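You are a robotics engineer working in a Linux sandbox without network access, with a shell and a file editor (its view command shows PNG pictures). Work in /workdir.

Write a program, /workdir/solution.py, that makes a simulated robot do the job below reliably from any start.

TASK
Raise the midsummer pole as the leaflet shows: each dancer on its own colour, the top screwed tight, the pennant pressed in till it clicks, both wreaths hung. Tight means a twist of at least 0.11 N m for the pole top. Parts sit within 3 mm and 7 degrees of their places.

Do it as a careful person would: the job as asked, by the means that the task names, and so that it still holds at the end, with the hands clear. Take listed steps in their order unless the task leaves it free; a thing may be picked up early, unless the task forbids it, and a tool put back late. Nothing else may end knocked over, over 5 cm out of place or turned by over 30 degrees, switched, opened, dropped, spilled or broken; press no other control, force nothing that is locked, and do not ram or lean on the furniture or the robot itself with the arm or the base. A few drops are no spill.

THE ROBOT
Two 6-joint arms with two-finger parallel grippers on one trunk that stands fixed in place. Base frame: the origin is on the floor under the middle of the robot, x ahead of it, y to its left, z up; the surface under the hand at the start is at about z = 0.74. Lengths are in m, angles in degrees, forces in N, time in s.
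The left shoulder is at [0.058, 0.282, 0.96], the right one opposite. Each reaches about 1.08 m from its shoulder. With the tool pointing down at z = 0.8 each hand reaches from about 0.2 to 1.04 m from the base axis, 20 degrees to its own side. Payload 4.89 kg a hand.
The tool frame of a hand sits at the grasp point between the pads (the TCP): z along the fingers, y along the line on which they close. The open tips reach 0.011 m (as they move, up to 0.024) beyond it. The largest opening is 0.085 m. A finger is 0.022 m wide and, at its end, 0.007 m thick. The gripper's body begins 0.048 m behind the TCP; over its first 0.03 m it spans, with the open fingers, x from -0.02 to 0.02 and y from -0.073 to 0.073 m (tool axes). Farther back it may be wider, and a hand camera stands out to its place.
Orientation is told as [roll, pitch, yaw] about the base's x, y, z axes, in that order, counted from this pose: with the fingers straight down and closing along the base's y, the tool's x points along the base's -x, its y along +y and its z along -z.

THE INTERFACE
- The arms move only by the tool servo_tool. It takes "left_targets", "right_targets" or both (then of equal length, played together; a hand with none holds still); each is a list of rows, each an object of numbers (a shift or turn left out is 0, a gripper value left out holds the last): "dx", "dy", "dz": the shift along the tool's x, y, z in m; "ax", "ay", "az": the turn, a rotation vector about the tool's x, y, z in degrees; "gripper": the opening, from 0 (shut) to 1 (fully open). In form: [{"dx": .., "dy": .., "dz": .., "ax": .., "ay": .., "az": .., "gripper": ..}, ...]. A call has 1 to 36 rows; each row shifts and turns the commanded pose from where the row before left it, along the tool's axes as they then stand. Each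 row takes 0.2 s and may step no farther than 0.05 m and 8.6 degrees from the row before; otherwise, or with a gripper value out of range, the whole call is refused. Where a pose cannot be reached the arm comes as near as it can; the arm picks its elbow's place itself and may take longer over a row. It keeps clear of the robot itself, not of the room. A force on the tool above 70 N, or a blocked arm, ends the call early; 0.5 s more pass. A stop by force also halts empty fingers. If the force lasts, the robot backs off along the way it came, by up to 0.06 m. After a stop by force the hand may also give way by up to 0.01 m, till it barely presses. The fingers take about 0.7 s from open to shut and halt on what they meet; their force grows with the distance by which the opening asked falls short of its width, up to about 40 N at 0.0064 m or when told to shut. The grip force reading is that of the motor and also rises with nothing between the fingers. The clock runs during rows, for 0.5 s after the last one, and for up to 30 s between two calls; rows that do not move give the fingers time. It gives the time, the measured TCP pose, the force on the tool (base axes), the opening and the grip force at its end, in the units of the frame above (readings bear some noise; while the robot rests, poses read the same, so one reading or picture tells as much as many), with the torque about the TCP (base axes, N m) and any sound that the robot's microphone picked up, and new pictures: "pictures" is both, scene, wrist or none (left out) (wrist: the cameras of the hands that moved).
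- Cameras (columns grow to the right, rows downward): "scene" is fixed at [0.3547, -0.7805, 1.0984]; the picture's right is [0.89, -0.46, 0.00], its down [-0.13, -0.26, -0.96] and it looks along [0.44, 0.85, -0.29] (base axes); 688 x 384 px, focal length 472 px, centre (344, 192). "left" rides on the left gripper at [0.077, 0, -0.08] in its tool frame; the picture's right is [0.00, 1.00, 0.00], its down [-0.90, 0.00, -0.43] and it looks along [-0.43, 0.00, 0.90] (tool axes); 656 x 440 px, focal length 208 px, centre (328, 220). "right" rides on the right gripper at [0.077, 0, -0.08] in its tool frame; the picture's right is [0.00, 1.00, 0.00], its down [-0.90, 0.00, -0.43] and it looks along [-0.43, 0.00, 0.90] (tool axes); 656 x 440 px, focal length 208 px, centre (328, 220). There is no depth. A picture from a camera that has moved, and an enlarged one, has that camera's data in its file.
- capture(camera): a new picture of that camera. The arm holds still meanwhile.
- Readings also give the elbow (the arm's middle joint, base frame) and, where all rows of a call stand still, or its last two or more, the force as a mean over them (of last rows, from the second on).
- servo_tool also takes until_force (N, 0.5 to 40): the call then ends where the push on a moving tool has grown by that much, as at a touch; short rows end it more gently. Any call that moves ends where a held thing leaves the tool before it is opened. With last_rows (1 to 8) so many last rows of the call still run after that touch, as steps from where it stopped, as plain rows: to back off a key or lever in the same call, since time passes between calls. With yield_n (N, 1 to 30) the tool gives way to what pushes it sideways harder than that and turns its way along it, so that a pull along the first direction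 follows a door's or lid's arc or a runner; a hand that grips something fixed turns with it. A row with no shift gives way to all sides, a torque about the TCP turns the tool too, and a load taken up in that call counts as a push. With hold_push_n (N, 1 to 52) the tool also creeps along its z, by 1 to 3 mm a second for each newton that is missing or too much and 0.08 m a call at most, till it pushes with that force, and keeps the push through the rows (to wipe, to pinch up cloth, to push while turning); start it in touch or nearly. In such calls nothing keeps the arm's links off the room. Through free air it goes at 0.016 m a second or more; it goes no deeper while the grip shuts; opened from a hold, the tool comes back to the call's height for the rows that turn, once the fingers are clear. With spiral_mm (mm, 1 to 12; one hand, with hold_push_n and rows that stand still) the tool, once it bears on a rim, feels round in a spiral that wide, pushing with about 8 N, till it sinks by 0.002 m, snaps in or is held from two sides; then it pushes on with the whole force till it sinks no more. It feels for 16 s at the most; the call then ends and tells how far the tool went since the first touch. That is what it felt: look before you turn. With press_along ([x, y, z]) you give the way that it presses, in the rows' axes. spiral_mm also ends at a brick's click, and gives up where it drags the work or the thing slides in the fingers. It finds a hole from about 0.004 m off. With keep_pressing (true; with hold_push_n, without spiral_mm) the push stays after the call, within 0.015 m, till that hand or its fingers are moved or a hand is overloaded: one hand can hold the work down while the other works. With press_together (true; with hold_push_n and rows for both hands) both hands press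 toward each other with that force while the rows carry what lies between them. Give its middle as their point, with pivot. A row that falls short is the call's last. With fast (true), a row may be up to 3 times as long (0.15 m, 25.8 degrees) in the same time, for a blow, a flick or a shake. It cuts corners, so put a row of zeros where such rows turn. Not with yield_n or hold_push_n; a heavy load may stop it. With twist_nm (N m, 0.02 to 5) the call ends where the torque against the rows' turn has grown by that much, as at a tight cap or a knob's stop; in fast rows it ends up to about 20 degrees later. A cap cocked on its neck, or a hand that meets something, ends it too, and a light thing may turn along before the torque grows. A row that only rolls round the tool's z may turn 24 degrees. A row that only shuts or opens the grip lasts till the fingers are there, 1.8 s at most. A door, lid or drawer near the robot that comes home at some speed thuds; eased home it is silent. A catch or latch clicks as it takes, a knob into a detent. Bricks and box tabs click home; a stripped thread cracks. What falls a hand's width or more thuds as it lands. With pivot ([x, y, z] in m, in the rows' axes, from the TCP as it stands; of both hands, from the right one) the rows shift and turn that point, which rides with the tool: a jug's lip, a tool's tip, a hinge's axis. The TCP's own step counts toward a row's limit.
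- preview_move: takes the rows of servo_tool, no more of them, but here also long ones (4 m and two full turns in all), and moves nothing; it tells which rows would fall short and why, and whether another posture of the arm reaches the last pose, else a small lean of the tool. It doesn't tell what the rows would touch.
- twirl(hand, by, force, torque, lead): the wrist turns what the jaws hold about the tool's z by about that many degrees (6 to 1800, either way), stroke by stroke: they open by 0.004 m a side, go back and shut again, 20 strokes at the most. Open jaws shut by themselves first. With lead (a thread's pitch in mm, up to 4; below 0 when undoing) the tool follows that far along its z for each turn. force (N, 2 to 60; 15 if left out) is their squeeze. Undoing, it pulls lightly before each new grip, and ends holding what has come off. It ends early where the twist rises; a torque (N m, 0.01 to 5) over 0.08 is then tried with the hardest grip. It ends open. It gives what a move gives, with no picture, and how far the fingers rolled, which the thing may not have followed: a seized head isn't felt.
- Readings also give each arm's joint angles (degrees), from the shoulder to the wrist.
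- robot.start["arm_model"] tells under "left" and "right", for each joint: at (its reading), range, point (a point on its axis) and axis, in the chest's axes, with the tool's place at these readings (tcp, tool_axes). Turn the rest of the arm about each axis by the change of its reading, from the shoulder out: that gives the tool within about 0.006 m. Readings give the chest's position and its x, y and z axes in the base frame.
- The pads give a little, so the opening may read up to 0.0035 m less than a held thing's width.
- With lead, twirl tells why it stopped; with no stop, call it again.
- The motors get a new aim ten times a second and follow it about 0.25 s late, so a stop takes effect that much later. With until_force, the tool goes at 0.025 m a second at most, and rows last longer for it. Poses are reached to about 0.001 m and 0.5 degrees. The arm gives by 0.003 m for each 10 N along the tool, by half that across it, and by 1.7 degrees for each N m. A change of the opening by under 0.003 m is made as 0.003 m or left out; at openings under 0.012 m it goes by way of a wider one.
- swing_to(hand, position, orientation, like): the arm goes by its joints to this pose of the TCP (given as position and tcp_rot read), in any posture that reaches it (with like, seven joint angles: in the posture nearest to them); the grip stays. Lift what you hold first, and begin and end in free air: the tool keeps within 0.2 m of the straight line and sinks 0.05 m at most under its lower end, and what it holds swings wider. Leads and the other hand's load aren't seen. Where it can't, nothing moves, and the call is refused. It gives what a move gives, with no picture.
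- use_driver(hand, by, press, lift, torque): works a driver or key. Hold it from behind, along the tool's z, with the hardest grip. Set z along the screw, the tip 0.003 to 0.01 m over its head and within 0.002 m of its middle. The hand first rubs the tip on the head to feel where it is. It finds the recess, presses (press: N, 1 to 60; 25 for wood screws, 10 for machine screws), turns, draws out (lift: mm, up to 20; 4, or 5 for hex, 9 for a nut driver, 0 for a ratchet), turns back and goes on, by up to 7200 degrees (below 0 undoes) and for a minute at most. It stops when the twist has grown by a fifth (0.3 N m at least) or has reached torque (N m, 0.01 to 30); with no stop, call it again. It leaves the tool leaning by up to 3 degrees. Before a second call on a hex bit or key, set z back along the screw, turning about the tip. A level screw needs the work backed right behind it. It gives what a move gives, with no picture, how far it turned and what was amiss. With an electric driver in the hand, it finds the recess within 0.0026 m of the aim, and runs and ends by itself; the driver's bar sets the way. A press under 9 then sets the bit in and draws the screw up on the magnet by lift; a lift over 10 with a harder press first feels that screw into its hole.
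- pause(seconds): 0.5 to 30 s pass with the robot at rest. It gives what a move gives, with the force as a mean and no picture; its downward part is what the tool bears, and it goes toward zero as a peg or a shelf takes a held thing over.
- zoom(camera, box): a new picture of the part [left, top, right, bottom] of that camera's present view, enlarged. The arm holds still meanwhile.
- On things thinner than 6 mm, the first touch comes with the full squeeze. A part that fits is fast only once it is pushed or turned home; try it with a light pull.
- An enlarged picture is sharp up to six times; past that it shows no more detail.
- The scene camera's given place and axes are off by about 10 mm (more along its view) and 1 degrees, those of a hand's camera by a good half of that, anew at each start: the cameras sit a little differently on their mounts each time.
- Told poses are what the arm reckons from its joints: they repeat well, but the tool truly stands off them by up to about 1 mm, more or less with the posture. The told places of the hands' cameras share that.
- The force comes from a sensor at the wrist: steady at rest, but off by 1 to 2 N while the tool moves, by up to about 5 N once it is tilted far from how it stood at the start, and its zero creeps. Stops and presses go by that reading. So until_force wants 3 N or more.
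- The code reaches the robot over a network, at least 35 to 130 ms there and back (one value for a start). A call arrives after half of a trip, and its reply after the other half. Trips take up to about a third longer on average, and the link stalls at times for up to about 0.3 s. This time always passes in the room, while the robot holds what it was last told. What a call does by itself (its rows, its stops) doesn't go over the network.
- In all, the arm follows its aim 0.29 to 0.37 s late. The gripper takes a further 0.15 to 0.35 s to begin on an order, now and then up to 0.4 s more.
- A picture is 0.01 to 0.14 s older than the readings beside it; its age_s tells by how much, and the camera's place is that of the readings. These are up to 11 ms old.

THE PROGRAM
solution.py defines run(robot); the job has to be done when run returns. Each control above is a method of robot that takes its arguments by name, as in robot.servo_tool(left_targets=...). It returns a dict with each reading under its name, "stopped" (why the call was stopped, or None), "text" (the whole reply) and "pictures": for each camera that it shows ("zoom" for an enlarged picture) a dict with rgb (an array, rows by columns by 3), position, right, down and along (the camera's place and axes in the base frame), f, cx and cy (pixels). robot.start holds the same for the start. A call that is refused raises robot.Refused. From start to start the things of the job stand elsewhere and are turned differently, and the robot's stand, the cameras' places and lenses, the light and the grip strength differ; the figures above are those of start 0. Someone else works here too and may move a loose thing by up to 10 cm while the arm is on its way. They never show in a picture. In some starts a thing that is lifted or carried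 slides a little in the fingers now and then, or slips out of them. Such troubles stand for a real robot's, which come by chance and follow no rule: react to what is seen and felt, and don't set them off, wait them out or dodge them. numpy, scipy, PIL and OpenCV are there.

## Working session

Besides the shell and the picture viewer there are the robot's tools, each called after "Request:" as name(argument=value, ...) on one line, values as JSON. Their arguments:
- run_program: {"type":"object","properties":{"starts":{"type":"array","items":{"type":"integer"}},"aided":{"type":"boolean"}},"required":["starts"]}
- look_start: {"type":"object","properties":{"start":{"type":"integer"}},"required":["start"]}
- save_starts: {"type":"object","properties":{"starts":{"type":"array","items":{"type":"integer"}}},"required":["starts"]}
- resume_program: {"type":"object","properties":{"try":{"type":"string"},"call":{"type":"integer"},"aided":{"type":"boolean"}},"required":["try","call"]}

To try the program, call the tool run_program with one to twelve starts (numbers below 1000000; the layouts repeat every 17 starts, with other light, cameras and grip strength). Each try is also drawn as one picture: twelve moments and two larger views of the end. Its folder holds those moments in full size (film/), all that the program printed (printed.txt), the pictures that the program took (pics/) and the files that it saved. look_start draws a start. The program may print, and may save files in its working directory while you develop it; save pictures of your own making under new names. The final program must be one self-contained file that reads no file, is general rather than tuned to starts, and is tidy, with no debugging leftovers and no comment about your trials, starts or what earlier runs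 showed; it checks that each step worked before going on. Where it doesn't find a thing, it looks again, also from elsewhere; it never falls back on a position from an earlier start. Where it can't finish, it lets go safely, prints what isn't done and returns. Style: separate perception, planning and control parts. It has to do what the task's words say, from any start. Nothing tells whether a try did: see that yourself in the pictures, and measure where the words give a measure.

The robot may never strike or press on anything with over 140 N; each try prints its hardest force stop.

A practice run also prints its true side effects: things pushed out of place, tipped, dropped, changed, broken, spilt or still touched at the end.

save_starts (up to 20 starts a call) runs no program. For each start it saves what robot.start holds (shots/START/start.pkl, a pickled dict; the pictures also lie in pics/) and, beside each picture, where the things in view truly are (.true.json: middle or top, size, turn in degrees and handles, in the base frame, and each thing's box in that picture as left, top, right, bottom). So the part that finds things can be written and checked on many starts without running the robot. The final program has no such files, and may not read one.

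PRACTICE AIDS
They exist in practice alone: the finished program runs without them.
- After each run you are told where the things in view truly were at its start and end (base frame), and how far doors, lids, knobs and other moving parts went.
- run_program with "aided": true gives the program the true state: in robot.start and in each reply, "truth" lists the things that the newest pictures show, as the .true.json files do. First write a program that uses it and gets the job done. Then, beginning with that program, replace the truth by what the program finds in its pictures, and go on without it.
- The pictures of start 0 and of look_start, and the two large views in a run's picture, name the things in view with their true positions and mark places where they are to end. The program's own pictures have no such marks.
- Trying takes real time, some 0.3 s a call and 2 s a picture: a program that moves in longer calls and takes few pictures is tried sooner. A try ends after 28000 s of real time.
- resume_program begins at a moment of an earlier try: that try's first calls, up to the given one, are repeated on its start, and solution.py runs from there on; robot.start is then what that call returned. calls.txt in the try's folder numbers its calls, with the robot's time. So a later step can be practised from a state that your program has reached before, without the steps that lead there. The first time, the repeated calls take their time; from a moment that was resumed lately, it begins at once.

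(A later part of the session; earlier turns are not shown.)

```bash
cd /workdir; wc -l runs/016_start*/trace.txt; cat runs/016_start0/printed.txt; head -c 16000 runs/016_start0/trace.txt | cut -c1-170
```

```text
  1397 runs/016_start0/trace.txt
   997 runs/016_start2/trace.txt
  1024 runs/016_start4/trace.txt
   886 runs/016_start6/trace.txt
  4304 total
Mishap: the right arm was held up
Mishap: the left arm was held up
Mishap: the left arm was held up
Mishap: the pennant does not go in
Mishap: the pennant does not go in
Mishap: the pennant slipped out of the fingers
Mishap: not found: pennant
Mishap: not found: pennant
Mishap: not found: blue dancer, pennant, yellow dancer
Mishap: not found: pennant, yellow dancer
Mishap: not found: crossbar, pennant, top, yellow dancer
Mishap: not found: crossbar, top, yellow dancer
Not done: fitting the purple dancer, fitting the red dancer, fitting the blue dancer, fitting the yellow dancer, fitting the white dancer, fitting the pole, fitting the crossbar, fitting the top, fitting the pennant, fitting the left wreath, fitting the right wreath, tightening the top, pressing the pennant home
at ['722', '855', '976', '1102', '1203', '1205', '1238', '1269', '1304', '1339', '1375', '1412']
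sim 2741 cpu 511 calls 1413
   1    0.0 empty_hands
   1    0.0 take_stock
   1    0.0   survey 
   3    6.2     travel right [700.0 -330.0 1100.0] ->  lean 16 roll -4
   6    9.9     travel right [700.0 -70.0 1100.0] ->  lean 16 roll 19
  10   17.9     travel left [700.0 190.0 1100.0] ->  lean 16 roll -9
  13   21.8     travel left [700.0 470.0 1100.0] ->  lean 16 roll 18
  15   21.8   seek   
  15   21.8     ~ find leaflet sup 1.00 sc 0.72 at [989.4 -127.9 874.1] yaw -84 zz 1.00
  15   21.8     ~ find foot sup 0.37 sc 0.85 at [790.6 42.9 756.1] yaw 178 zz 1.00
  15   21.8   calibrate left
  16   37.4     travel left [753.8 106.9 990.4]  ->  lean 17 roll -119
  17   37.4     ~ firm foot sup 1.00 sc 0.98 at [790.9 33.8 744.2] d [0.1 0.4 4.2] [-0.1 -0.6 0.0]
  18   43.6     travel left [593.7 208.2 1018.6]  ->  lean 44 roll -61
  19   43.6     ~ firm foot sup 0.87 sc 0.98 at [782.1 33.8 743.2] d [-2.6 1.7 3.2] [-0.4 -0.0 -0.0]
  20   50.6     travel left [772.0 40.4 980.8]  ->  lean 5 roll -27
  21   50.6     ~ firm foot sup 1.00 sc 0.98 at [777.7 42.0 740.4] d [-0.2 -0.1 0.4] [-0.3 0.4 -0.0]
  22   56.5     travel left [735.7 233.6 1015.6]  ->  lean 34 roll 27
  23   56.5     ~ firm foot sup 0.83 sc 0.97 at [777.1 45.7 738.0] d [0.6 -1.7 -2.0] [-0.3 0.4 -0.2]
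  25   64.4     travel left [599.6 96.5 1015.6]  ->  lean 34 roll 50
  26   64.4     ~ firm foot sup 0.82 sc 0.98 at [783.8 53.8 737.0] d [2.1 -0.9 -3.0] [0.3 0.4 0.0]
  27   70.8     travel left [763.4 8.7 997.4]  ->  lean 10 roll 83
  28   70.8     ~ firm foot sup 1.00 sc 0.98 at [790.7 53.2 743.0] d [-0.1 0.5 3.0] [0.7 0.1 -0.0]
  29   77.3     travel left [504.7 -36.1 1006.7]  ->  lean 52 roll 85
  30   77.3     ~ firm foot sup 0.86 sc 0.98 at [790.3 53.2 747.0] d [-6.0 -0.6 7.0] [0.5 0.1 0.2]
  30   77.3     ~ mount [-2.30 6.47 4.21] [-0.50 0.39 0.21] foot [788.0 43.4 740.6] n 7 miss 0.58
  30   77.3   calibrate right
  33   94.2     travel right [714.2 43.8 991.0]  ->  lean 17 roll -140
  34   94.2     ~ firm foot sup 1.00 sc 0.99 at [785.4 44.8 744.9] d [-0.8 0.1 4.3] [0.3 0.5 0.0]
  35  100.6     travel right [546.0 -43.6 1019.2]  ->  lean 43 roll -92
  36  100.6     ~ firm foot sup 0.85 sc 0.98 at [784.9 45.0 744.6] d [-3.2 -1.8 4.0] [0.2 0.1 0.1]
  38  109.0     travel right [595.6 91.9 1016.2]  ->  lean 34 roll -1
  39  109.0     ~ firm foot sup 0.91 sc 0.98 at [788.1 43.7 746.1] d [-4.2 0.8 5.5] [0.0 -0.4 0.3]
  41  117.2     travel right [645.5 -94.7 1016.2]  ->  lean 34 roll 24
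  42  117.2     ~ firm foot sup 0.82 sc 0.98 at [788.1 38.4 743.9] d [-2.5 -1.9 3.2] [-0.4 -0.2 -0.2]
  44  125.3     travel right [712.3 -243.4 1007.3]  ->  lean 52 roll 48
  45  125.3     ~ firm foot sup 0.83 sc 0.97 at [786.6 37.2 740.6] d [-0.0 -0.0 -0.0] [-0.2 -0.0 -0.0]
  46  132.0     travel right [803.8 2.7 998.0]  ->  lean 10 roll 65
  47  132.0     ~ firm foot sup 1.00 sc 0.99 at [788.1 39.6 745.1] d [-0.1 -0.4 4.5] [-0.4 -0.0 -0.0]
  48  140.2     travel right [638.5 -212.8 1007.3]  ->  lean 52 roll 162
  49  140.2     ~ firm foot sup 0.84 sc 0.97 at [782.9 41.0 742.4] d [-0.7 -1.6 1.7] [-0.1 0.2 0.1]
  49  140.2     ~ mount [0.37 -1.28 4.09] [0.39 0.18 0.16] foot [788.0 42.8 740.3] n 7 miss 0.50
  49  140.2   seek   
  49  140.2     ~ find leaflet sup 1.00 sc 0.76 at [990.5 -128.4 874.4] yaw -84 zz 1.00
  49  140.2     ~ find rack sup 0.93 sc 0.95 at [809.3 -250.3 752.3] yaw -90 zz 1.00
  49  140.2     ~ find stand sup 1.00 sc 0.93 at [807.7 372.6 799.8] yaw 88 zz 1.00
  49  140.2     ~ find feeder sup 1.00 sc 0.92 at [797.2 619.3 778.0] yaw -88 zz 1.00
  49  140.2     ~ find foot sup 0.92 sc 0.97 at [788.0 43.2 756.4] yaw 178 zz 1.00
  49  140.2     ~ seat yellow dancer sup 0.04 sc 0.36 at [820.6 85.5 762.3] d [-0.1 0.6 -0.0] [0.0 -0.0 0.0]
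  49  140.2     ~ find purple dancer sup 0.49 sc 0.95 at [813.3 468.5 766.3] yaw -0 zz 1.00
  49  140.2     ~ find red dancer sup 0.40 sc 0.97 at [922.1 183.0 766.3] yaw -0 zz 1.00
  49  140.2     ~ find blue dancer sup 0.79 sc 0.94 at [675.6 -111.4 766.3] yaw -0 zz 1.00
  49  140.2     ~ find yellow dancer sup 0.71 sc 0.97 at [661.1 -24.6 766.3] yaw -0 zz 1.00
  49  140.2     ~ find crossbar sup 0.94 sc 0.95 at [713.0 -315.1 746.4] yaw -38 zz 1.00
  49  140.2     ~ find left wreath sup 0.83 sc 0.92 at [730.4 396.7 747.0] yaw 165 zz 0.07
  49  140.2     ~ find right wreath sup 0.80 sc 0.90 at [825.7 226.6 747.0] yaw 134 zz 0.07
  49  140.2     ~ find pole sup 0.74 sc 0.89 at [809.3 -290.5 842.6] yaw -90 zz 1.00
  49  140.2     ~ find pennant sup 0.62 sc 0.90 at [834.3 -205.6 777.3] yaw 11 zz 1.00
  49  140.2     ~ find top sup 0.81 sc 0.91 at [803.3 -80.0 752.7] yaw 42 zz -0.07
  49  140.2     ~ find white dancer sup 0.72 sc 0.77 at [650.5 175.0 766.3] yaw 0 zz 1.00
  49  140.2 slide_foot carry(0.3 left w70 c0.0 tilt0 sp16 goal[710 70 740])
  49  140.2   grasp left foot carry(0.3 left w70 c0.0 tilt0 sp16 goal[710 70 740])
  52  182.9     travel left [829.2 55.0 829.7] ->  lean 0 roll -32
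  54  183.9     ~ level foot sup 0.84 sc 0.98 at [787.9 43.1 740.5] d [-0.1 -0.1 0.1] [-0.1 0.1 0.1]
  56  188.8     feel [-0.1 -0.1 -50.0]  -> 0 at[829.3 55.5 781.0] F[-0.2 0.2 0.5] M[-0.02 -0.01 0.01] w85.2
  57  191.0     shut ->  at[829.3 55.5 781.1] F[0.4 -0.7 0.8] M[0.21 0.00 0.03] w70.1
  63  206.7   ~ level foot sup 0.80 sc 0.98 at [708.6 70.2 740.4] d [-1.4 0.2 0.1] [0.1 0.1 0.9]
  63  206.7 fit_in blue dancer carry(0.1 right w23 c0.0 tilt0 sp16 goal[693 19 762])
  63  206.7   grasp right blue dancer carry(0.1 right w23 c0.0 tilt0 sp16 goal[693 19 762])
  66  219.1     travel right [675.5 -111.4 830.5] ->  lean 0 roll -14
  68  220.6     ~ level blue dancer sup 0.97 sc 0.94 at [676.1 -112.0 740.3] d [0.5 -0.6 0.0] [-0.1 0.1 -0.0]
  70  225.9     feel [-0.1 -0.1 -58.5]  -> 0 at[675.9 -111.6 772.8] F[-0.3 0.1 0.5] M[-0.02 -0.05 0.00] w38.9
  71  227.4     shut ->  at[675.9 -111.6 772.7] F[-0.4 0.0 0.5] M[0.00 -0.07 0.00] w23.5
  71  227.4   lift right blue dancer 
  72  229.8     feel [0.0 0.0 30.0]  -> 0 at[675.8 -111.9 801.8] F[-0.2 0.0 -0.1] M[0.00 -0.04 -0.03] w23.5
  72  229.8   insert right  [693.1 19.4 794.1]
  73  234.2     travel right [693.0 19.6 858.7] ->  lean 0 roll -6
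  74  234.2     ~ hand blue dancer sup 0.97 sc 0.82 at [692.5 20.0 826.9] d [0.0 0.3 -0.5] [0.6 0.0 0.0]
  75  234.2     ~ level foot sup 0.98 sc 0.97 at [708.7 69.8 740.5] d [0.1 -0.4 0.0] [-0.0 0.0 0.0]
  77  237.0     ~ hand blue dancer sup 0.94 sc 0.80 at [693.1 19.6 787.2] d [0.3 -0.1 -0.2] [0.1 0.0 0.0]
  78  237.0     ~ level foot sup 0.96 sc 0.97 at [708.9 70.2 740.5] d [0.2 0.4 0.0] [0.0 -0.0 0.1]
  82  242.9     trim [693.8 19.3 807.1] ->  err[0.2 -0.8 -0.4] 0.4
  83  245.3     feel [-0.0 0.0 -17.0]  0.002 -> 1 at[693.5 19.2 794.7] F[-0.4 0.1 1.3] M[-0.02 -0.05 0.00] w23.5
  86  249.3   ~ level foot sup 0.96 sc 0.95 at [708.9 70.2 740.5] d [-0.0 -0.0 0.0] [-0.0 -0.1 -0.1]
  87  249.3   ~ seat blue dancer sup 0.99 sc 0.93 at [693.2 19.6 762.4] d [-0.1 0.1 0.0] [-0.2 0.3 0.0]
  87  249.3 fit_in white dancer carry(0.1 left w23 c0.0 tilt0 sp16 goal[751 102 763])
  87  249.3   grasp left white dancer carry(0.1 left w23 c0.0 tilt0 sp16 goal[751 102 763])
  91  262.4     travel left [650.5 175.0 830.5] ->  lean 0 roll 20
  93  264.0     ~ level white dancer sup 0.91 sc 0.82 at [650.6 174.6 740.3] d [0.1 -0.3 0.0] [0.0 0.1 -0.0]
  95  269.2     feel [-0.1 0.0 -58.5]  -> 0 at[650.8 174.5 772.2] F[-0.1 0.0 0.6] M[-0.01 0.00 0.01] w39.1
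  96  270.8     shut ->  at[650.8 174.5 772.2] F[0.2 -0.2 0.1] M[0.02 0.03 0.01] w23.3
  96  270.8   lift left white dancer 
  97  273.1     feel [0.0 0.0 30.0]  -> 0 at[650.5 174.7 801.6] F[0.3 -0.5 0.3] M[0.06 0.05 -0.01] w23.3
  97  273.1   insert left  [751.2 101.9 794.4]
  98  277.6     travel left [751.4 101.7 858.5] ->  lean 0 roll 15
  99  277.6     ~ hand white dancer sup 0.91 sc 0.52 at [751.4 100.7 827.4] d [-0.2 -0.2 -0.2] [-0.4 0.1 -0.0]
 100  277.6     ~ level foot sup 0.99 sc 0.98 at [709.1 70.1 740.6] d [0.2 -0.1 0.1] [-0.1 -0.0 -0.1]
 102  280.3     ~ hand white dancer sup 0.86 sc 0.59 at [751.3 101.5 787.1] d [0.1 0.0 -0.1] [0.2 0.0 -0.0]
 103  280.3     ~ level foot sup 0.99 sc 0.98 at [708.7 70.4 740.7] d [-0.4 0.3 0.1] [-0.1 0.1 0.0]
 107  286.3     trim [751.4 102.6 807.2] ->  err[0.0 0.2 -1.0] 0.3
 108  288.7     feel [-0.0 -0.0 -17.0]  0.002 -> 1 at[751.6 102.1 794.3] F[0.3 -0.5 0.7] M[0.03 0.03 0.03] w22.8
 111  292.8   ~ level foot sup 0.94 sc 0.97 at [708.8 70.3 740.7] d [0.1 -0.1 0.0] [0.0 -0.0 -0.0]
 112  292.8   ~ seat white dancer sup 0.97 sc 0.92 at [751.1 102.2 762.7] d [-0.1 0.0 0.0] [0.2 0.2 -0.0]
 112  292.8 fit_in red dancer carry(0.2 left w23 c0.0 tilt0 sp16 goal[656 70 763])
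 112  292.8   grasp left red dancer carry(0.2 left w23 c0.0 tilt0 sp16 goal[656 70 763])
 114  299.4     travel left [922.1 183.0 830.5] ->  lean 0 roll 23
 116  300.7     ~ level red dancer sup 0.95 sc 0.97 at [921.5 183.1 740.3] d [-0.7 0.1 0.0] [0.0 0.1 0.0]
 118  306.0     feel [-0.0 0.0 -58.5]  -> 0 at[921.6 183.2 772.2] F[0.1 -0.4 0.4] M[0.05 0.02 0.01] w38.4
 119  307.5     shut ->  at[921.6 183.2 772.1] F[0.3 -0.5 0.6] M[0.07 0.05 0.01] w22.3
 119  307.5   lift left red dancer 
 120  309.9     feel [0.0 0.0 30.0]  -> 0 at[921.8 183.4 801.7] F[0.3 -0.6 -0.2] M[0.07 0.04 0.01] w22.3
 120  309.9   insert left  [655.8 69.6 794.5]
 121  316.2     travel left [655.9 69.8 858.5] ->  lean 0 roll 10
 122  316.2     ~ hand red dancer sup 0.89 sc 0.86 at [655.9 69.2 828.4] d [-0.2 0.0 -2.1] [0.0 -1.0 -0.0]
 123  316.2     ~ level foot sup 1.00 sc 0.98 at [708.8 69.8 740.7] d [0.1 -0.6 0.0] [0.0 -0.0 -0.4]
 125  321.3     ~ hand red dancer sup 0.96 sc 0.80 at [655.7 69.4 786.6] d [0.0 0.0 0.0] [-0.1 -0.0 -0.0]
 126  321.3     ~ level foot sup 0.96 sc 0.98 at [709.4 70.2 740.7] d [0.5 0.4 0.0] [0.0 -0.0 0.6]
 130  327.2     trim [656.7 69.1 805.4] ->  err[0.6 0.2 -0.1] 0.2
 131  328.9     feel [0.0 -0.0 -17.0]  0.002 -> 1 at[656.9 69.3 800.8] F[0.6 -0.2 0.2] M[0.03 0.10 -0.01] w22.3
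 132  346.8       !! ['the left tool went since the first touch: [0.0021, -0.0004, 0.0]']
 132  346.8     spiral [1.1 -0.6 -1000.0] ->  at[659.1 69.0 792.8] F[-3.1 3.0 8.8] M[0.07 0.04 0.00] w22.3
 136  352.5   ~ level foot sup 0.93 sc 0.95 at [711.6 69.0 740.8] d [2.2 -1.2 0.0] [-0.0 -0.1 -0.7]
 137  352.5   ~ seat red dancer sup 0.96 sc 0.92 at [658.7 68.9 762.6] d [0.1 0.2 0.0] [0.1 0.3 0.0]
 137  352.5 fit_in yellow dancer carry(0.3 right w23 c0.0 tilt0 sp16 goal[755 38 763])
 137  352.5   grasp right yellow dancer carry(0.3 right w23 c0.0 tilt0 sp16 goal[755 38 763])
 141  365.9     travel right [661.1 -24.6 830.5] ->  lean 0 roll -37
 143  367.4     ~ level yellow dancer sup 0.97 sc 0.96 at [661.3 -25.1 740.3] d [0.2 -0.5 0.0] [-0.1 0.0 0.0]
 146  373.8     feel [-0.0 -0.1 -58.5]  -> 0 at[661.8 -25.5 771.7] F[-0.2 -0.2 0.5] M[0.04 -0.04 0.00] w39.1
 147  375.4     shut ->  at[661.8 -25.6 771.6] F[-0.3 -0.3 0.7] M[0.04 -0.03 0.00] w22.3
 147  375.4   lift right yellow dancer 
 148  377.7     feel [0.0 0.0 30.0]  -> 0 at[661.5 -25.5 801.5] F[-0.2 -0.5 0.3] M[0.08 -0.04 -0.02] w22.3
 148  377.7   insert right  [754.5 38.2 794.7]
 150  384.1     travel right [754.8 37.6 858.2] ->  lean 0 roll -36
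 151  384.1     ~ hand yellow dancer sup 0.96 sc 0.90 at [754.9 38.1 827.4] d [-0.1 -0.5 -0.4] [-0.7 0.1 -0.0]
 152  384.1     ~ level foot sup 1.00 sc 0.98 at [711.2 68.8 740.8] d [-0.4 -0.2 -0.0] [0.0 0.1 -0.1]
 154  386.9     ~ hand yellow dancer sup 0.99 sc 0.87 at [754.4 37.7 787.4] d [0.3 -0.0 -0.3] [-0.0 0.0 -0.0]
 155  386.9     ~ level foot sup 1.00 sc 0.98 at [711.3 69.0 740.8] d [0.1 0.2 0.0] [-0.0 0.1 -0.0]
 159  392.9     trim [753.9 38.0 806.4] ->  err[-0.4 0.1 -0.5] 0.3
 160  395.3     feel [0.0 -0.0 -17.0]  0.002 -> 1 at[753.6 38.0 793.4] F[-0.3 -0.3 1.8] M[0.03 0.00 0.01] w22.3
 163  399.6   ~ level foot sup 0.96 sc 0.96 at [711.2 69.0 740.8] d [-0.1 0.0 0.0] [0.1 0.1 0.1]
 164  399.6   ~ seat yellow dancer sup 0.98 sc 0.94 at [754.0 37.9 762.8] d [-0.3 -0.2 0.0] [-0.2 0.0 0.0]
 164  399.6 fit_in purple dancer carry(2.6 left w23 c0.7 tilt15 sp16 goal[695 119 763])
 164  399.6   grasp left purple dancer carry(2.6 left w23 c0.7 tilt15 sp16 goal[695 119 763])
 168  414.1     travel left [822.7 484.9 827.9] ->  lean 15 roll 139
 170  415.4     ~ level purple dancer sup 0.91 sc 0.93 at [813.0 467.4 740.3] d [-0.3 -1.0 0.0] [0.0 -0.0 0.0]
 172  421.3     feel [-7.3 -12.7 -55.0]  -> 0 at[816.1 471.3 773.3] F[0.0 0.2 -0.2] M[-0.03 0.00 0.01] w39.1
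 173  422.8     shut ->  at[816.1 471.4 773.4] F[0.2 -0.1 0.4] M[0.02 -0.02 0.01] w22.8
 173  422.8   lift left purple dancer 
 174  425.2     feel [0.0 0.0 30.0]  -> 0 at[815.3 471.3 803.2] F[0.0 -0.1 -1.3] M[-0.03 0.02 0.00] w22.8
 174  425.2   insert left  [691.0 117.2 795.4]
 176  437.1     travel left [689.9 117.4 859.9] ->  lean 15 roll -48
 177  437.1     ~ hand purple dancer sup 0.93 sc 0.81 at [695.2 119.8 827.3] d [-0.3 0.6 -0.2] [1.5 0.0 -0.4]
 178  437.1     ~ level foot sup 0.99 sc 0.98 at [710.9 68.9 740.8] d [-0.3 -0.1 -0.0] [-0.0 0.1 0.1]
 181  441.1     ~ hand purple dancer sup 0.94 sc 0.77 at [694.2 119.4 786.4] d [0.3 -0.1 -0.2] [0.2 0.0 -0.0]
 182  441.1     ~ level foot sup 0.99 sc 0.98 at [710.9 69.0 740.8] d [-0.0 0.0 -0.0] [-0.0 0.0 -0.1]
 186  447.2     trim [690.5 116.2 808.4] ->  err[0.1 0.3 0.8] 0.4
 187  449.7     feel [-0.0 -0.0 -17.0]  0.002 -> 1 at[690.4 116.7 795.5] F[0.4 -0.6 0.7] M[0.07 0.02 0.03] w22.8
 190  453.8   ~ level foot sup 0.90 sc 0.94 at [711.1 69.1 740.8] d [0.1 0.1 -0.0] [0.0 -0.0 0.1]
 191  453.8   ~ seat purple dancer sup 0.98 sc 0.95 at [693.7 119.2 762.8] d [-0.7 -0.1 0.0] [-0.0 0.1 0.0]
 191  453.8 set_aside left wreath carry(2.3 left w56 c1.0 tilt86 sp16 goal[705 265 748])
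 191  453.8   grasp left left wreath carry(2.3 left w56 c1.0 tilt86 sp16 goal[705 265 748])
 193  462.2     travel left [728.3 389.3 811.6] ->  lean 0 roll -21
 195  464.6     ~ level left wreath sup 0.99 sc 0.96 at [728.9 388.7 746.5] d [0.6 -0.6 0.0] [0.0 -0.0 -0.1]
 197  469.5     feel [0.0 0.0 -50.0]  -> 0 at[728.8 388.7 762.2] F[0.3 0.1 0.1] M[0.00 0.07 0.03] w72.0
 198  471.7     shut ->  at[728.8 388.7 762.1] F[0.3 0.0 0.1] M[0.00 0.07 0.02] w55.9
 198  471.7   lift left left wreath 
 199  474.1     feel [0.0 0.0 30.0]  -> 0 at[728.7 388.3 791.4] F[-0.3 0.1 -0.2] M[-0.02 -0.03 -0.01] w55.9
 199  474.1   set_down left  [704.5 264.6 748.0]
 200  478.8     travel left [704.5 264.6 788.1] ->  lean 0 roll -2
 201  478.8     ~ hand left wreath sup 0.99 sc 0.94 at [704.9 264.1 774.9] d [0.3 0.0 -2.7] [-2.7 0.0 0.3]
 203  485.8     feel [-0.0 -0.0 -14.0]  0.002 -> 1 at[705.4 265.0 761.6] F[0.3 -0.3 0.4] M[0.03 0.04 0.01] w55.7
 206  489.9     ~ level left wreath sup 1.00 sc 0.95 at [705.0 264.7 747.9] d [0.5 0.1 -0.0] [-0.0 0.1 0.3]
 206  489.9 fit_in pole carry(0.1 right w20 c0.0 tilt0 sp16 goal[711 69 745])
 206  489.9   grasp right pole carry(0.1 right w20 c0.0 tilt0 sp16 goal[711 69 745])
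 209  500.9     travel right [809.2 -290.5 976.7] ->  lean 0 roll -12
 211  502.3     ~ keyed pole sup 0.95 sc 0.95 at [810.2 -290.2 746.8] d [0.8 0.3 0.0] [-0.0 0.0 -0.0]
 214  509.9     feel [0.1 -0.1 -80.0]  -> 0 at[810.4 -290.4 897.2] F[-0.1 -0.1 0.5] M[0.02 0.00 0.00] w36.0
 215  511.2     shut ->  at[810.3 -290.4 897.2] F[0.0 0.3 0.4] M[-0.03 0.02 0.00] w20.4
 215  511.2   lift right pole 
 216  513.7     feel [0.0 0.0 33.5]  -> 0 at[810.3 -290.6 930.3] F[-0.3 0.2 -0.5] M[-0.04 -0.03 -0.02] w20.4
 216  513.7   insert right  [711.3 69.0 895.1]
 217  519.7     travel right [711.7 68.7 977.2] ->  lean 0 roll 16
 218  519.7     ~ hand pole sup 0.81 sc 0.73 at [709.9 68.2 827.1] d [0.3 0.1 -0.0] [-0.2 0.0 0.0]
 219  519.7     ~ level foot sup 1.00 sc 0.98 at [710.8 68.7 740.8] d [-0.2 -0.4 -0.0] [-0.0 0.0 0.0]
 222  523.7     ~ hand pole sup 0.88 sc 0.72 at [710.6 69.3 776.6] d [-0.0 -0.2 0.4] [0.1 0.1 -0.0]
 223  523.7     ~ level foot sup 0.99 sc 0.98 at [711.0 68.9 740.8] d [0.1 0.2 0.0] [-0.0 -0.0 -0.0]
 227  534.1     trim [711.4 69.1 916.5] ->  err[0.6 0.3 -0.3] 0.3
 228  537.5     f
```

```bash
cd /workdir; awk '$1>=227 && $1<=740' runs/016_start0/trace.txt | cut -c1-150 | awk 'NR<=150'
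```

```text
 227  534.1     trim [711.4 69.1 916.5] ->  err[0.6 0.3 -0.3] 0.3
 228  537.5     feel [-0.0 -0.0 -24.5]  0.002 -> 1 at[711.6 69.2 895.2] F[-0.2 -0.2 1.6] M[0.01 -0.03 0.01] w20.4
 231  542.0   ~ level foot sup 0.86 sc 0.94 at [710.8 68.7 740.8] d [-0.2 -0.2 0.0] [-0.0 -0.0 -0.0]
 232  542.0   ~ keyed pole sup 0.91 sc 0.95 at [711.0 69.0 745.3] d [0.2 0.4 -0.0] [0.0 -0.2 0.0]
 232  542.0 fit_in crossbar carry(0.6 right w20 c0.0 tilt0 sp16 goal[711 69 913])
 232  542.0   grasp right crossbar carry(0.6 right w20 c0.0 tilt0 sp16 goal[711 69 913])
 234  549.7     travel right [713.0 -315.1 816.6] ->  lean 0 roll 35
 236  551.4     ~ level crossbar sup 0.95 sc 0.96 at [713.5 -315.0 740.4] d [0.5 0.1 0.0] [-0.0 -0.0 -0.0]
 238  556.2     feel [0.0 -0.0 -50.0]  -> 0 at[712.9 -315.0 767.3] F[-0.1 0.1 0.9] M[0.00 0.00 -0.01] w36.0
 239  557.8     shut ->  at[712.8 -315.0 767.3] F[-0.3 0.0 0.9] M[0.01 -0.03 -0.01] w19.9
 239  557.8   lift right crossbar 
 240  560.5     feel [0.0 0.0 40.0]  -> 0 at[712.7 -315.0 807.1] F[0.0 0.0 -0.1] M[-0.01 0.03 -0.02] w19.9
 240  560.5   insert right  [710.8 69.2 939.1]
 242  568.6     travel right [710.3 69.8 988.7] ->  lean 0 roll 117
 243  568.6     ~ hand crossbar sup 0.83 sc 0.91 at [710.7 69.4 961.8] d [0.1 -0.5 0.3] [0.0 0.2 -0.2]
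 244  568.6     ~ level foot sup 1.00 sc 0.97 at [711.1 69.1 740.8] d [0.3 0.4 -0.0] [0.1 -0.0 0.0]
 246  571.3     ~ keyed pole sup 0.90 sc 0.94 at [710.9 69.3 745.3] d [-0.5 -0.2 0.0] [-0.1 0.2 0.0]
 248  573.7     ~ hand crossbar sup 0.88 sc 0.90 at [711.3 69.8 950.3] d [0.1 -0.0 0.4] [0.1 0.2 0.0]
 251  578.3     trim [711.0 70.1 967.4] ->  err[0.1 -0.1 0.0] 0.2
 252  582.3     feel [-0.0 -0.0 -31.0]  0.002 -> 1 at[711.3 69.9 940.8] F[-0.3 0.0 1.6] M[0.05 -0.02 0.00] w19.9
 255  586.4   ~ seat crossbar sup 0.92 sc 0.96 at [711.1 69.0 912.8] d [0.1 -0.5 0.0] [-0.2 0.2 -0.1]
 255  586.4 fit_in top carry(4.1 right w26 c2.0 tilt48 sp16 goal[711 70 928])
 255  586.4   grasp right top carry(4.1 right w26 c2.0 tilt48 sp16 goal[711 70 928])
 257  596.0     travel right [775.5 -105.0 804.6] ->  lean 46 roll -27
 259  597.3     ~ level top sup 0.87 sc 0.91 at [823.6 -62.2 754.6] d [0.1 -0.4 0.0] [-0.0 0.0 0.5]
 261  603.2     feel [28.0 25.5 -36.7]  -> 0 at[804.2 -80.5 768.2] F[-1.6 0.7 -0.1] M[-0.10 -0.16 -0.14] w42.5
 262  604.7     shut ->  at[804.2 -80.5 768.2] F[-1.6 0.4 -0.3] M[-0.08 -0.17 -0.12] w25.9
 262  604.7   lift right top 
 263  607.0     feel [0.0 0.0 30.0]  -> 0 at[803.6 -79.9 798.1] F[-1.4 0.5 -0.8] M[-0.06 -0.17 -0.14] w25.9
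 263  607.0   insert right  [711.1 54.4 954.2]
 265  616.1     travel right [710.7 54.2 987.5] ->  lean 48 roll 110
 266  616.1     ~ hand top sup 0.77 sc 0.83 at [710.5 69.9 961.5] d [-0.2 -0.3 -0.1] [0.5 0.1 0.5]
 267  616.1     ~ level foot sup 0.96 sc 0.97 at [710.9 68.6 740.8] d [-0.2 -0.5 -0.0] [0.0 -0.0 -0.0]
 270  621.4     ~ hand top sup 0.77 sc 0.82 at [710.9 68.5 950.7] d [0.1 -0.1 -0.1] [0.1 0.0 0.1]
 271  621.4     ~ keyed pole sup 0.00 sc 0.00 at [710.7 68.8 745.3] d [0.0 0.0 0.0] [0.0 0.0 -0.0]
 275  629.1     trim [710.5 53.9 965.5] ->  err[-0.1 0.5 0.3] 0.4
 276  631.5     feel [-0.0 -0.0 -15.3]  0.002 -> 1 at[710.6 54.1 954.2] F[-1.1 -0.3 1.3] M[-0.02 -0.09 -0.12] w25.9
 279  636.1   ~ seat top sup 0.81 sc 0.91 at [710.5 68.6 928.5] d [-0.3 -0.4 0.0] [0.3 0.0 -0.0]
 279  636.1 tighten
 279  636.1   grasp right pole carry(0.5 right w20 c0.0 tilt70 sp16 goal[711 69 745])
 280  645.1     travel right [658.9 33.8 883.2] ->  lean 70 roll -4
 282  646.8     ~ level foot sup 0.62 sc 0.97 at [709.9 68.1 740.7] d [-1.1 -0.6 -0.0] [-0.1 -0.1 -0.2]
 283  646.8     ~ keyed pole sup 0.76 sc 0.64 at [709.5 68.1 745.2] d [-0.1 -0.1 -0.0] [0.2 0.1 0.0]
 285  652.9     feel [42.8 28.8 -18.7]  -> 0 at[700.2 61.9 864.1] F[-1.6 0.4 -0.5] M[-0.02 -0.14 -0.15] w36.7
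 286  654.3     shut ->  at[700.2 61.8 864.2] F[-1.5 0.8 -0.6] M[-0.04 -0.14 -0.18] w20.9
 287  660.0   travel left [709.0 68.0 1021.0] ->  lean 1 roll -160
 289  661.4   ~ seat top sup 0.84 sc 0.88 at [710.6 69.5 928.5] d [1.5 1.3 0.0] [-0.1 0.3 0.0]
 293  667.4   trim [710.7 69.5 1021.0] ->  err[-0.1 0.1 -0.6] 0.6
 294  671.6   feel [0.0 0.1 -64.0]  -> 0 at[710.8 69.5 956.3] F[-0.1 -0.8 0.2] M[0.10 0.00 0.02] w34.1
 294  671.6   screw_down left [710.7 69.5 957.0] [-0.3 -1.1 1000.0] 0.0339
 295  672.9     shut ->  at[710.8 69.4 956.5] F[-0.5 -0.9 0.8] M[0.01 0.01 0.02] w25.7
 296  680.7     roll_by 320.3  -> 0 roll 160 at[710.7 69.2 955.3] F[-0.6 -1.6 2.8] M[-0.03 0.14 0.02] w25.7
 297  681.9     rest ->  at[710.7 69.2 955.3] F[-0.7 -1.5 2.7] M[-0.04 0.12 0.02] w25.7
 299  687.0     roll_by -320.5  -> 0 roll -160 at[710.8 69.7 954.3] F[-0.2 -0.3 -0.1] M[0.04 -0.01 0.02] w34.8
 303  692.4     trim [710.7 69.5 955.9] ->  err[0.1 0.1 -0.1] 0.3
 304  693.9     shut ->  at[710.7 69.6 955.8] F[-0.4 -0.3 0.3] M[-0.01 0.03 0.02] w25.7
 305  704.3     roll_by 319.9  -> 0 roll 160 at[710.5 69.4 954.7] F[-0.4 -0.5 2.7] M[0.08 0.00 0.04] w25.2
 306  705.4     rest ->  at[710.5 69.4 954.7] F[-0.1 -0.3 2.6] M[0.05 0.03 0.04] w25.2
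 308  710.5     roll_by -319.9  -> 0 roll -160 at[711.0 70.1 954.1] F[0.0 0.0 0.2] M[-0.01 0.01 0.01] w34.1
 310  713.6     trim [710.7 69.5 954.8] ->  err[0.3 0.2 0.2] 0.2
 311  715.0     shut ->  at[710.9 69.6 955.2] F[-0.4 -1.2 0.3] M[0.04 0.04 0.00] w24.0
 312  727.9     roll_by 320.4  -> 0 roll 160 at[710.7 69.2 954.1] F[0.1 -0.1 3.2] M[0.00 0.05 0.03] w24.0
 313  729.0     rest ->  at[710.7 69.2 954.1] F[-0.3 -0.1 3.2] M[-0.01 -0.02 0.03] w24.0
 315  734.1     roll_by -320.4  -> 0 roll -160 at[711.0 69.1 953.2] F[-0.4 -0.1 -0.2] M[0.01 -0.02 0.02] w34.1
 319  739.5     trim [710.7 69.5 953.7] ->  err[-0.3 -0.3 0.3] 0.4
 320  741.0     shut ->  at[710.4 69.4 954.1] F[0.1 0.3 0.6] M[0.12 0.01 0.01] w24.0
 321  750.4     roll_by 320.2  -> 0 roll 160 at[710.4 68.6 953.4] F[0.4 0.1 3.1] M[-0.07 -0.16 0.02] w24.0
 322  751.5     rest ->  at[710.4 68.7 953.4] F[0.1 0.0 2.9] M[-0.04 -0.19 0.02] w24.0
 324  756.6     roll_by -320.3  -> 0 roll -160 at[710.2 68.9 952.4] F[-0.3 -0.7 0.5] M[0.11 -0.03 0.01] w34.1
 329  763.2     trim [710.7 69.5 953.3] ->  err[-0.2 0.1 -0.1] 0.4
 330  764.7     shut ->  at[710.4 69.6 953.3] F[-1.2 -0.4 0.5] M[0.04 -0.04 0.00] w24.0
 331  769.9       !! ['stopped in row 17 (left hand): the torque grew by the amount asked; the commanded pose is now the measured one']
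 331  769.9     roll_by 320  -> 1 roll -6 at[711.4 69.3 952.6] F[0.2 -0.8 1.2] M[0.02 -0.03 -0.03] w24.0
 332  771.1     rest ->  at[711.4 69.2 952.7] F[0.0 -0.7 0.1] M[0.03 -0.06 -0.02] w24.0
 333  772.0       !! ['stopped in row 3 (left hand): the torque grew by the amount asked; the commanded pose is now the measured one']
 333  772.0     roll_by 166.7  -> 1 roll -3 at[711.4 69.2 952.6] F[-0.3 -0.5 0.5] M[0.07 -0.04 -0.04] w24.0
 334  773.2     rest ->  at[711.4 69.1 952.6] F[0.1 -0.7 -0.1] M[0.11 0.03 -0.01] w24.0
 335  774.1       !! ['stopped in row 2 (left hand): the torque grew by the amount asked; the commanded pose is now the measured one']
 335  774.1     roll_by 163.4  -> 1 roll -1 at[711.5 69.1 952.6] F[-0.6 -0.7 0.3] M[0.12 -0.15 -0.05] w24.0
 336  775.2     rest ->  at[711.5 69.1 952.6] F[-0.3 0.1 0.0] M[0.00 -0.04 -0.04] w24.0
 337  776.2       !! ['stopped in row 2 (left hand): the torque grew by the amount asked; the commanded pose is now the measured one']
 337  776.2     roll_by 162  -> 1 roll 0 at[711.5 69.1 952.6] F[0.4 -0.2 -0.1] M[-0.01 0.01 -0.06] w24.0
 338  777.3     rest ->  at[711.5 69.1 952.6] F[-0.3 -0.5 0.5] M[0.10 0.01 -0.02] w24.0
 339  778.2       !! ['stopped in row 2 (left hand): the torque grew by the amount asked; the commanded pose is now the measured one']
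 339  778.2     roll_by 160.1  -> 1 roll 1 at[711.5 69.1 952.6] F[0.1 -0.2 -0.1] M[0.07 0.03 -0.05] w24.0
 340  779.3     rest ->  at[711.5 69.1 952.6] F[-0.3 0.1 0.1] M[0.00 -0.03 -0.06] w24.0
 341  780.2       !! ['stopped in row 2 (left hand): the torque grew by the amount asked; the commanded pose is now the measured one']
 341  780.2     roll_by 159.1  -> 1 roll 3 at[711.5 69.1 952.6] F[-0.3 -0.6 0.8] M[0.13 0.02 -0.09] w24.0
 342  781.4     rest ->  at[711.5 69.0 952.6] F[-0.4 -0.3 0.1] M[0.07 -0.02 -0.05] w24.0
 343  782.3       !! ['stopped in row 2 (left hand): the torque grew by the amount asked; the commanded pose is now the measured one']
 343  782.3     roll_by 157.8  -> 1 roll 3 at[711.5 69.1 952.6] F[0.0 -0.4 -0.3] M[0.12 -0.01 -0.09] w24.0
 344  783.4     rest ->  at[711.6 69.0 952.6] F[-0.9 0.0 0.3] M[0.01 -0.08 -0.06] w24.0
 345  784.3       !! ['stopped in row 2 (left hand): the torque grew by the amount asked; the commanded pose is now the measured one']
 345  784.3     roll_by 157  -> 1 roll 4 at[711.5 69.1 952.6] F[0.1 -0.1 0.1] M[0.05 0.01 -0.08] w24.0
 346  785.4     rest ->  at[711.6 69.0 952.6] F[-0.6 -0.4 0.6] M[0.10 0.02 -0.06] w24.0
 347  786.3       !! ['stopped in row 2 (left hand): the torque grew by the amount asked; the commanded pose is now the measured one']
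 347  786.3     roll_by 156.1  -> 1 roll 6 at[711.6 69.0 952.6] F[-0.7 -0.1 1.7] M[0.10 -0.01 -0.10] w24.0
 348  787.5     rest ->  at[711.6 69.0 952.6] F[-0.9 -0.1 1.0] M[0.03 0.00 -0.05] w24.0
 349  788.4       !! ['stopped in row 2 (left hand): the torque grew by the amount asked; the commanded pose is now the measured one']
 349  788.4     roll_by 154.8  -> 1 roll 6 at[711.6 69.0 952.6] F[0.1 -0.2 0.2] M[0.06 0.02 -0.10] w24.0
 350  789.5     rest ->  at[711.5 69.0 952.6] F[-0.5 -0.3 -0.3] M[0.07 -0.06 -0.01] w24.0
 351  790.3       !! ['stopped in row 2 (left hand): the torque grew by the amount asked; the commanded pose is now the measured one']
 351  790.3     roll_by 154.2  -> 1 roll 7 at[711.5 69.0 952.6] F[-0.2 0.1 0.5] M[0.08 0.07 -0.10] w24.0
 352  791.5     rest ->  at[711.5 69.0 952.6] F[0.4 0.0 0.2] M[0.03 0.06 -0.04] w24.0
 353  792.3       !! ['stopped in row 2 (left hand): the torque grew by the amount asked; the commanded pose is now the measured one']
 353  792.3     roll_by 153.9  -> 1 roll 8 at[711.5 69.0 952.6] F[-0.2 0.5 0.7] M[-0.02 0.06 -0.10] w24.0
 354  793.5     rest ->  at[711.5 69.0 952.6] F[0.2 0.2 0.1] M[-0.02 0.04 -0.05] w24.0
 355  794.4       !! ['stopped in row 2 (left hand): the torque grew by the amount asked; the commanded pose is now the measured one']
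 355  794.4     roll_by 153.3  -> 1 roll 8 at[711.5 69.0 952.6] F[-0.7 -0.1 0.8] M[0.11 0.00 -0.11] w24.0
 356  795.5     rest ->  at[711.6 69.0 952.6] F[0.0 0.1 0.6] M[-0.01 0.18 0.03] w24.0
 357  796.3       !! ['stopped in row 2 (left hand): the torque grew by the amount asked; the commanded pose is now the measured one']
 357  796.3     roll_by 152.7  -> 1 roll 9 at[711.6 68.9 952.6] F[0.2 -0.2 1.4] M[0.09 0.20 -0.11] w24.0
 358  797.5     rest ->  at[711.6 68.9 952.6] F[-0.2 -0.7 -0.2] M[0.12 -0.16 -0.01] w24.0
 359  798.3       !! ['stopped in row 2 (left hand): the torque grew by the amount asked; the commanded pose is now the measured one']
 359  798.3     roll_by 152.1  -> 1 roll 9 at[711.5 68.9 952.7] F[-0.4 -0.1 -0.1] M[0.15 -0.09 -0.10] w24.0
 360  799.5     rest ->  at[711.5 68.8 952.6] F[-0.5 0.1 0.5] M[0.02 -0.01 -0.08] w24.0
 361  800.4       !! ['stopped in row 2 (left hand): the torque grew by the amount asked; the commanded pose is now the measured one']
 361  800.4     roll_by 151.4  -> 1 roll 10 at[711.5 68.9 952.7] F[-0.3 0.0 -0.2] M[0.11 -0.14 -0.12] w24.0
 362  801.5     rest ->  at[711.5 68.8 952.6] F[-0.7 0.1 1.4] M[0.10 0.06 -0.02] w24.0
 363  802.4       !! ['stopped in row 2 (left hand): the torque grew by the amount asked; the commanded pose is now the measured one']
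 363  802.4     roll_by 151  -> 1 roll 10 at[711.5 68.9 952.6] F[-0.3 0.4 0.8] M[0.04 0.05 -0.13] w24.0
 364  803.5     rest ->  at[711.5 68.8 952.6] F[-0.5 -0.2 0.1] M[0.10 -0.09 -0.05] w24.0
 365  804.4       !! ['stopped in row 2 (left hand): the torque grew by the amount asked; the commanded pose is now the measured one']
 365  804.4     roll_by 150.5  -> 1 roll 11 at[711.5 68.9 952.6] F[-1.9 0.8 3.6] M[0.05 0.13 -0.12] w24.0
 366  805.5     rest ->  at[711.5 68.8 952.6] F[-0.5 0.1 0.3] M[0.01 -0.15 -0.09] w24.0
 367  806.4       !! ['stopped in row 2 (left hand): the torque grew by the amount asked; the commanded pose is now the measured one']
 367  806.4     roll_by 149.9  -> 1 roll 12 at[711.5 68.8 952.6] F[-0.3 -0.2 0.1] M[0.13 0.01 -0.14] w24.0
 368  807.6     rest ->  at[711.5 68.8 952.6] F[-0.8 0.1 1.7] M[0.10 0.14 -0.05] w24.0
 369  808.4       !! ['stopped in row 2 (left hand): the torque grew by the amount asked; the commanded pose is now the measured one']
 369  808.4     roll_by 149.4  -> 1 roll 12 at[711.5 68.8 952.6] F[-0.3 0.5 0.9] M[0.03 0.10 -0.12] w24.0
 370  809.6     rest ->  at[711.5 68.8 952.7] F[-0.6 -0.7 0.1] M[0.26 -0.24 -0.08] w24.0
 371  810.4       !! ['stopped in row 2 (left hand): the torque grew by the amount asked; the commanded pose is now the measured one']
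 371  810.4     roll_by 148.9  -> 1 roll 13 at[711.4 68.5 952.8] F[-1.0 0.0 0.8] M[0.08 -0.14 -0.15] w24.0
 372  811.6     rest ->  at[711.4 68.5 952.8] F[0.0 0.5 0.2] M[0.04 -0.03 -0.04] w24.0
 373  812.4       !! ['stopped in row 2 (left hand): the torque grew by the amount asked; the commanded pose is now the measured one']
 373  812.4     roll_by 148  -> 1 roll 13 at[711.4 68.6 952.8] F[-0.6 -0.3 0.3] M[0.15 -0.16 -0.16] w24.0
 374  813.6     rest ->  at[711.4 68.4 952.8] F[0.0 -0.8 -0.2] M[0.31 -0.14 -0.01] w24.0
 375  814.5       !! ['stopped in row 2 (left hand): the torque grew by the amount asked; the commanded pose is now the measured one']
 375  814.5     roll_by 147.3  -> 1 roll 14 at[711.3 68.5 952.8] F[-1.8 0.8 2.0] M[0.04 0.05 -0.14] w24.0
 376  815.6     rest ->  at[711.4 68.4 952.8] F[0.2 -0.1 0.0] M[0.25 -0.12 0.01] w24.0
 377  816.5       !! ['stopped in row 2 (left hand): the torque grew by the amount asked; the commanded pose is now the measured one']
 377  816.5     roll_by 146.7  -> 1 roll 15 at[711.3 68.3 952.8] F[-0.6 0.7 1.4] M[-0.03 0.17 -0.17] w24.0
 378  817.6     rest ->  at[711.4 68.2 952.8] F[0.1 -0.7 -0.1] M[0.27 -0.23 -0.02] w24.0
 379  818.7       !! ['stopped in row 2 (left hand): the torque grew by the amount asked; the commanded pose is now the measured one']
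 379  818.7     roll_by 146  -> 1 roll 16 at[711.4 68.2 952.8] F[-0.6 -0.1 -0.2] M[0.05 -0.20 -0.17] w24.0
 380  819.9     rest ->  at[711.4 68.2 952.8] F[0.3 0.5 1.1] M[0.03 0.21 -0.03] w24.0
 381  820.7       !! ['stopped in row 2 (left hand): the torque grew by the amount asked; the commanded pose is now the measured one']
 381  820.7     roll_by 145  -> 1 roll 17 at[711.4 68.2 952.8] F[0.0 -0.5 -0.3] M[0.10 0.00 -0.16] w24.0
 382  821.9     rest ->  at[711.3 68.1 952.8] F[-0.2 -0.3 0.0] M[0.05 -0.20 -0.07] w24.0
 383  822.7       !! ['stopped in row 2 (left hand): the torque grew by the amount asked; the commanded pose is now the measured one']
```

```bash
cd /workdir; awk '$1>=383 && $1<=740' runs/016_start0/trace.txt | grep -v '!!' | cut -c1-130 | awk 'NR%12==0 || /shut|MISHAP|travel|trim/' | head -60
```

```text
 394  833.9     rest ->  at[711.3 68.0 952.7] F[-0.7 0.5 1.8] M[-0.06 0.28 -0.10] w24.0
 406  846.0     rest ->  at[711.0 67.8 952.5] F[-0.1 -0.2 -0.2] M[0.03 0.06 -0.15] w24.0
 414  857.3     trim [710.7 69.5 953.3] ->  err[-0.1 -0.3 -0.1] 0.2
 415  858.8     shut ->  at[710.6 69.4 953.4] F[-1.4 -1.2 0.0] M[-0.04 -0.09 -0.17] w24.5
 422  865.8     roll_by 314.7  -> 1 roll -154 at[710.5 69.0 953.3] F[-0.1 -0.3 -0.3] M[0.01 0.14 -0.21] w24.0
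 434  877.9     roll_by 310.4  -> 1 roll -149 at[710.6 68.8 953.2] F[-0.5 -0.1 1.2] M[0.13 0.10 -0.25] w24.0
 446  890.0     roll_by 306.9  -> 1 roll -145 at[710.8 68.3 953.2] F[-0.3 0.3 -0.4] M[0.01 0.02 -0.30] w24.0
 458  902.2     roll_by 300.4  -> 1 roll -138 at[711.1 67.5 953.1] F[-0.8 -0.1 -0.1] M[0.06 -0.01 -0.41] w24.0
 470  914.7     roll_by 293  -> 1 roll -132 at[711.6 66.6 953.1] F[-1.0 0.0 -0.1] M[0.10 -0.03 -0.31] w24.0
 482  927.0     roll_by 287.8  -> 1 roll -127 at[712.1 65.9 953.1] F[-1.0 -0.4 0.1] M[0.09 -0.05 -0.24] w24.0
 495  940.7     roll_by -34.9  -> 0 roll -160 at[712.4 65.2 952.9] F[-0.8 -0.4 -0.1] M[0.05 -0.09 0.04] w34.1
 500  947.2     trim [710.7 69.5 953.3] ->  err[-0.1 0.4 0.0] 0.2
 501  948.6     shut ->  at[710.5 69.8 953.5] F[-0.8 -1.9 -0.6] M[-0.04 -0.09 0.10] w25.7
 511  960.6     rest ->  at[710.7 69.8 953.0] F[-0.6 0.9 0.8] M[-0.09 0.14 0.01] w25.7
 523  973.0     rest ->  at[711.2 69.3 952.7] F[-1.6 0.2 0.1] M[-0.05 0.08 -0.21] w24.0
 535  985.0     rest ->  at[711.6 68.5 952.8] F[-2.0 -1.2 0.1] M[-0.01 -0.28 -0.01] w24.0
 547  997.0     rest ->  at[711.8 67.7 952.7] F[-1.7 -0.5 -0.4] M[0.07 -0.23 -0.06] w24.0
 559 1009.0     rest ->  at[712.0 66.3 952.5] F[-1.2 -0.5 0.6] M[0.04 0.19 -0.14] w24.0
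 571 1021.2     rest ->  at[712.1 65.7 952.4] F[-1.8 -0.2 0.5] M[-0.01 0.04 -0.22] w24.0
 586 1038.6     trim [710.7 69.5 953.3] ->  err[-0.2 -0.4 0.1] 0.2
 587 1040.1     shut ->  at[709.7 68.2 953.6] F[-3.1 -3.7 2.2] M[-0.19 0.11 -0.01] w25.2
 588 1041.3     roll_by 318.2  -> 1 roll -146 at[710.0 68.3 953.4] F[-1.5 -0.1 -0.2] M[0.09 -0.06 -0.37] w24.0
 600 1053.4     roll_by 301.7  -> 1 roll -141 at[710.4 67.7 953.4] F[-0.2 -0.3 0.0] M[0.06 -0.01 -0.23] w24.0
 612 1065.5     roll_by 298.4  -> 1 roll -137 at[710.8 67.8 953.2] F[-0.8 -0.4 -0.2] M[0.02 -0.05 -0.22] w24.0
 624 1077.6     roll_by 295.3  -> 1 roll -134 at[711.0 67.1 952.8] F[-1.1 -0.6 -0.5] M[0.06 -0.02 -0.18] w24.0
 636 1089.8     roll_by 292.5  -> 1 roll -132 at[711.1 66.8 952.8] F[-1.3 -0.2 -0.6] M[0.08 -0.08 -0.17] w24.0
 648 1101.8     roll_by 290.2  -> 1 roll -129 at[711.3 66.0 952.7] F[-0.9 -0.4 0.4] M[0.04 -0.08 -0.17] w24.0
 660 1113.9     roll_by 286.2  -> 1 roll -125 at[711.3 65.1 952.4] F[-1.2 0.1 0.2] M[0.03 -0.08 -0.10] w24.0
 672 1127.9     trim [710.7 69.5 953.3] ->  err[-0.4 0.2 -0.2] 0.4
 673 1129.5     shut ->  at[709.2 68.1 953.5] F[-3.8 -4.0 1.2] M[-0.12 0.15 0.00] w25.2
 677 1133.5     rest ->  at[709.3 68.0 953.4] F[-0.9 0.0 0.1] M[-0.01 -0.01 0.16] w24.5
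 689 1148.4     rest ->  at[709.6 68.5 953.4] F[3.3 2.2 -0.2] M[0.00 -0.12 0.13] w24.5
 701 1163.4     rest ->  at[710.8 68.6 953.8] F[5.1 2.1 -0.1] M[0.11 -0.33 0.16] w24.5
 713 1178.5     rest ->  at[710.8 68.3 954.1] F[7.8 0.9 0.3] M[-0.06 -0.22 0.18] w24.5
 722 1193.9   MISHAP the right arm was held up
 724 1201.0   travel right [550.0 -420.0 1120.0] ->  lean 10 roll -17
 727 1209.7     travel right [700.0 -330.0 1100.0] ->  lean 16 roll -4
 731 1214.6     travel right [700.0 -70.0 1100.0] ->  lean 16 roll 20
 737 1224.8     travel left [700.0 190.0 1100.0] ->  lean 16 roll -9
```

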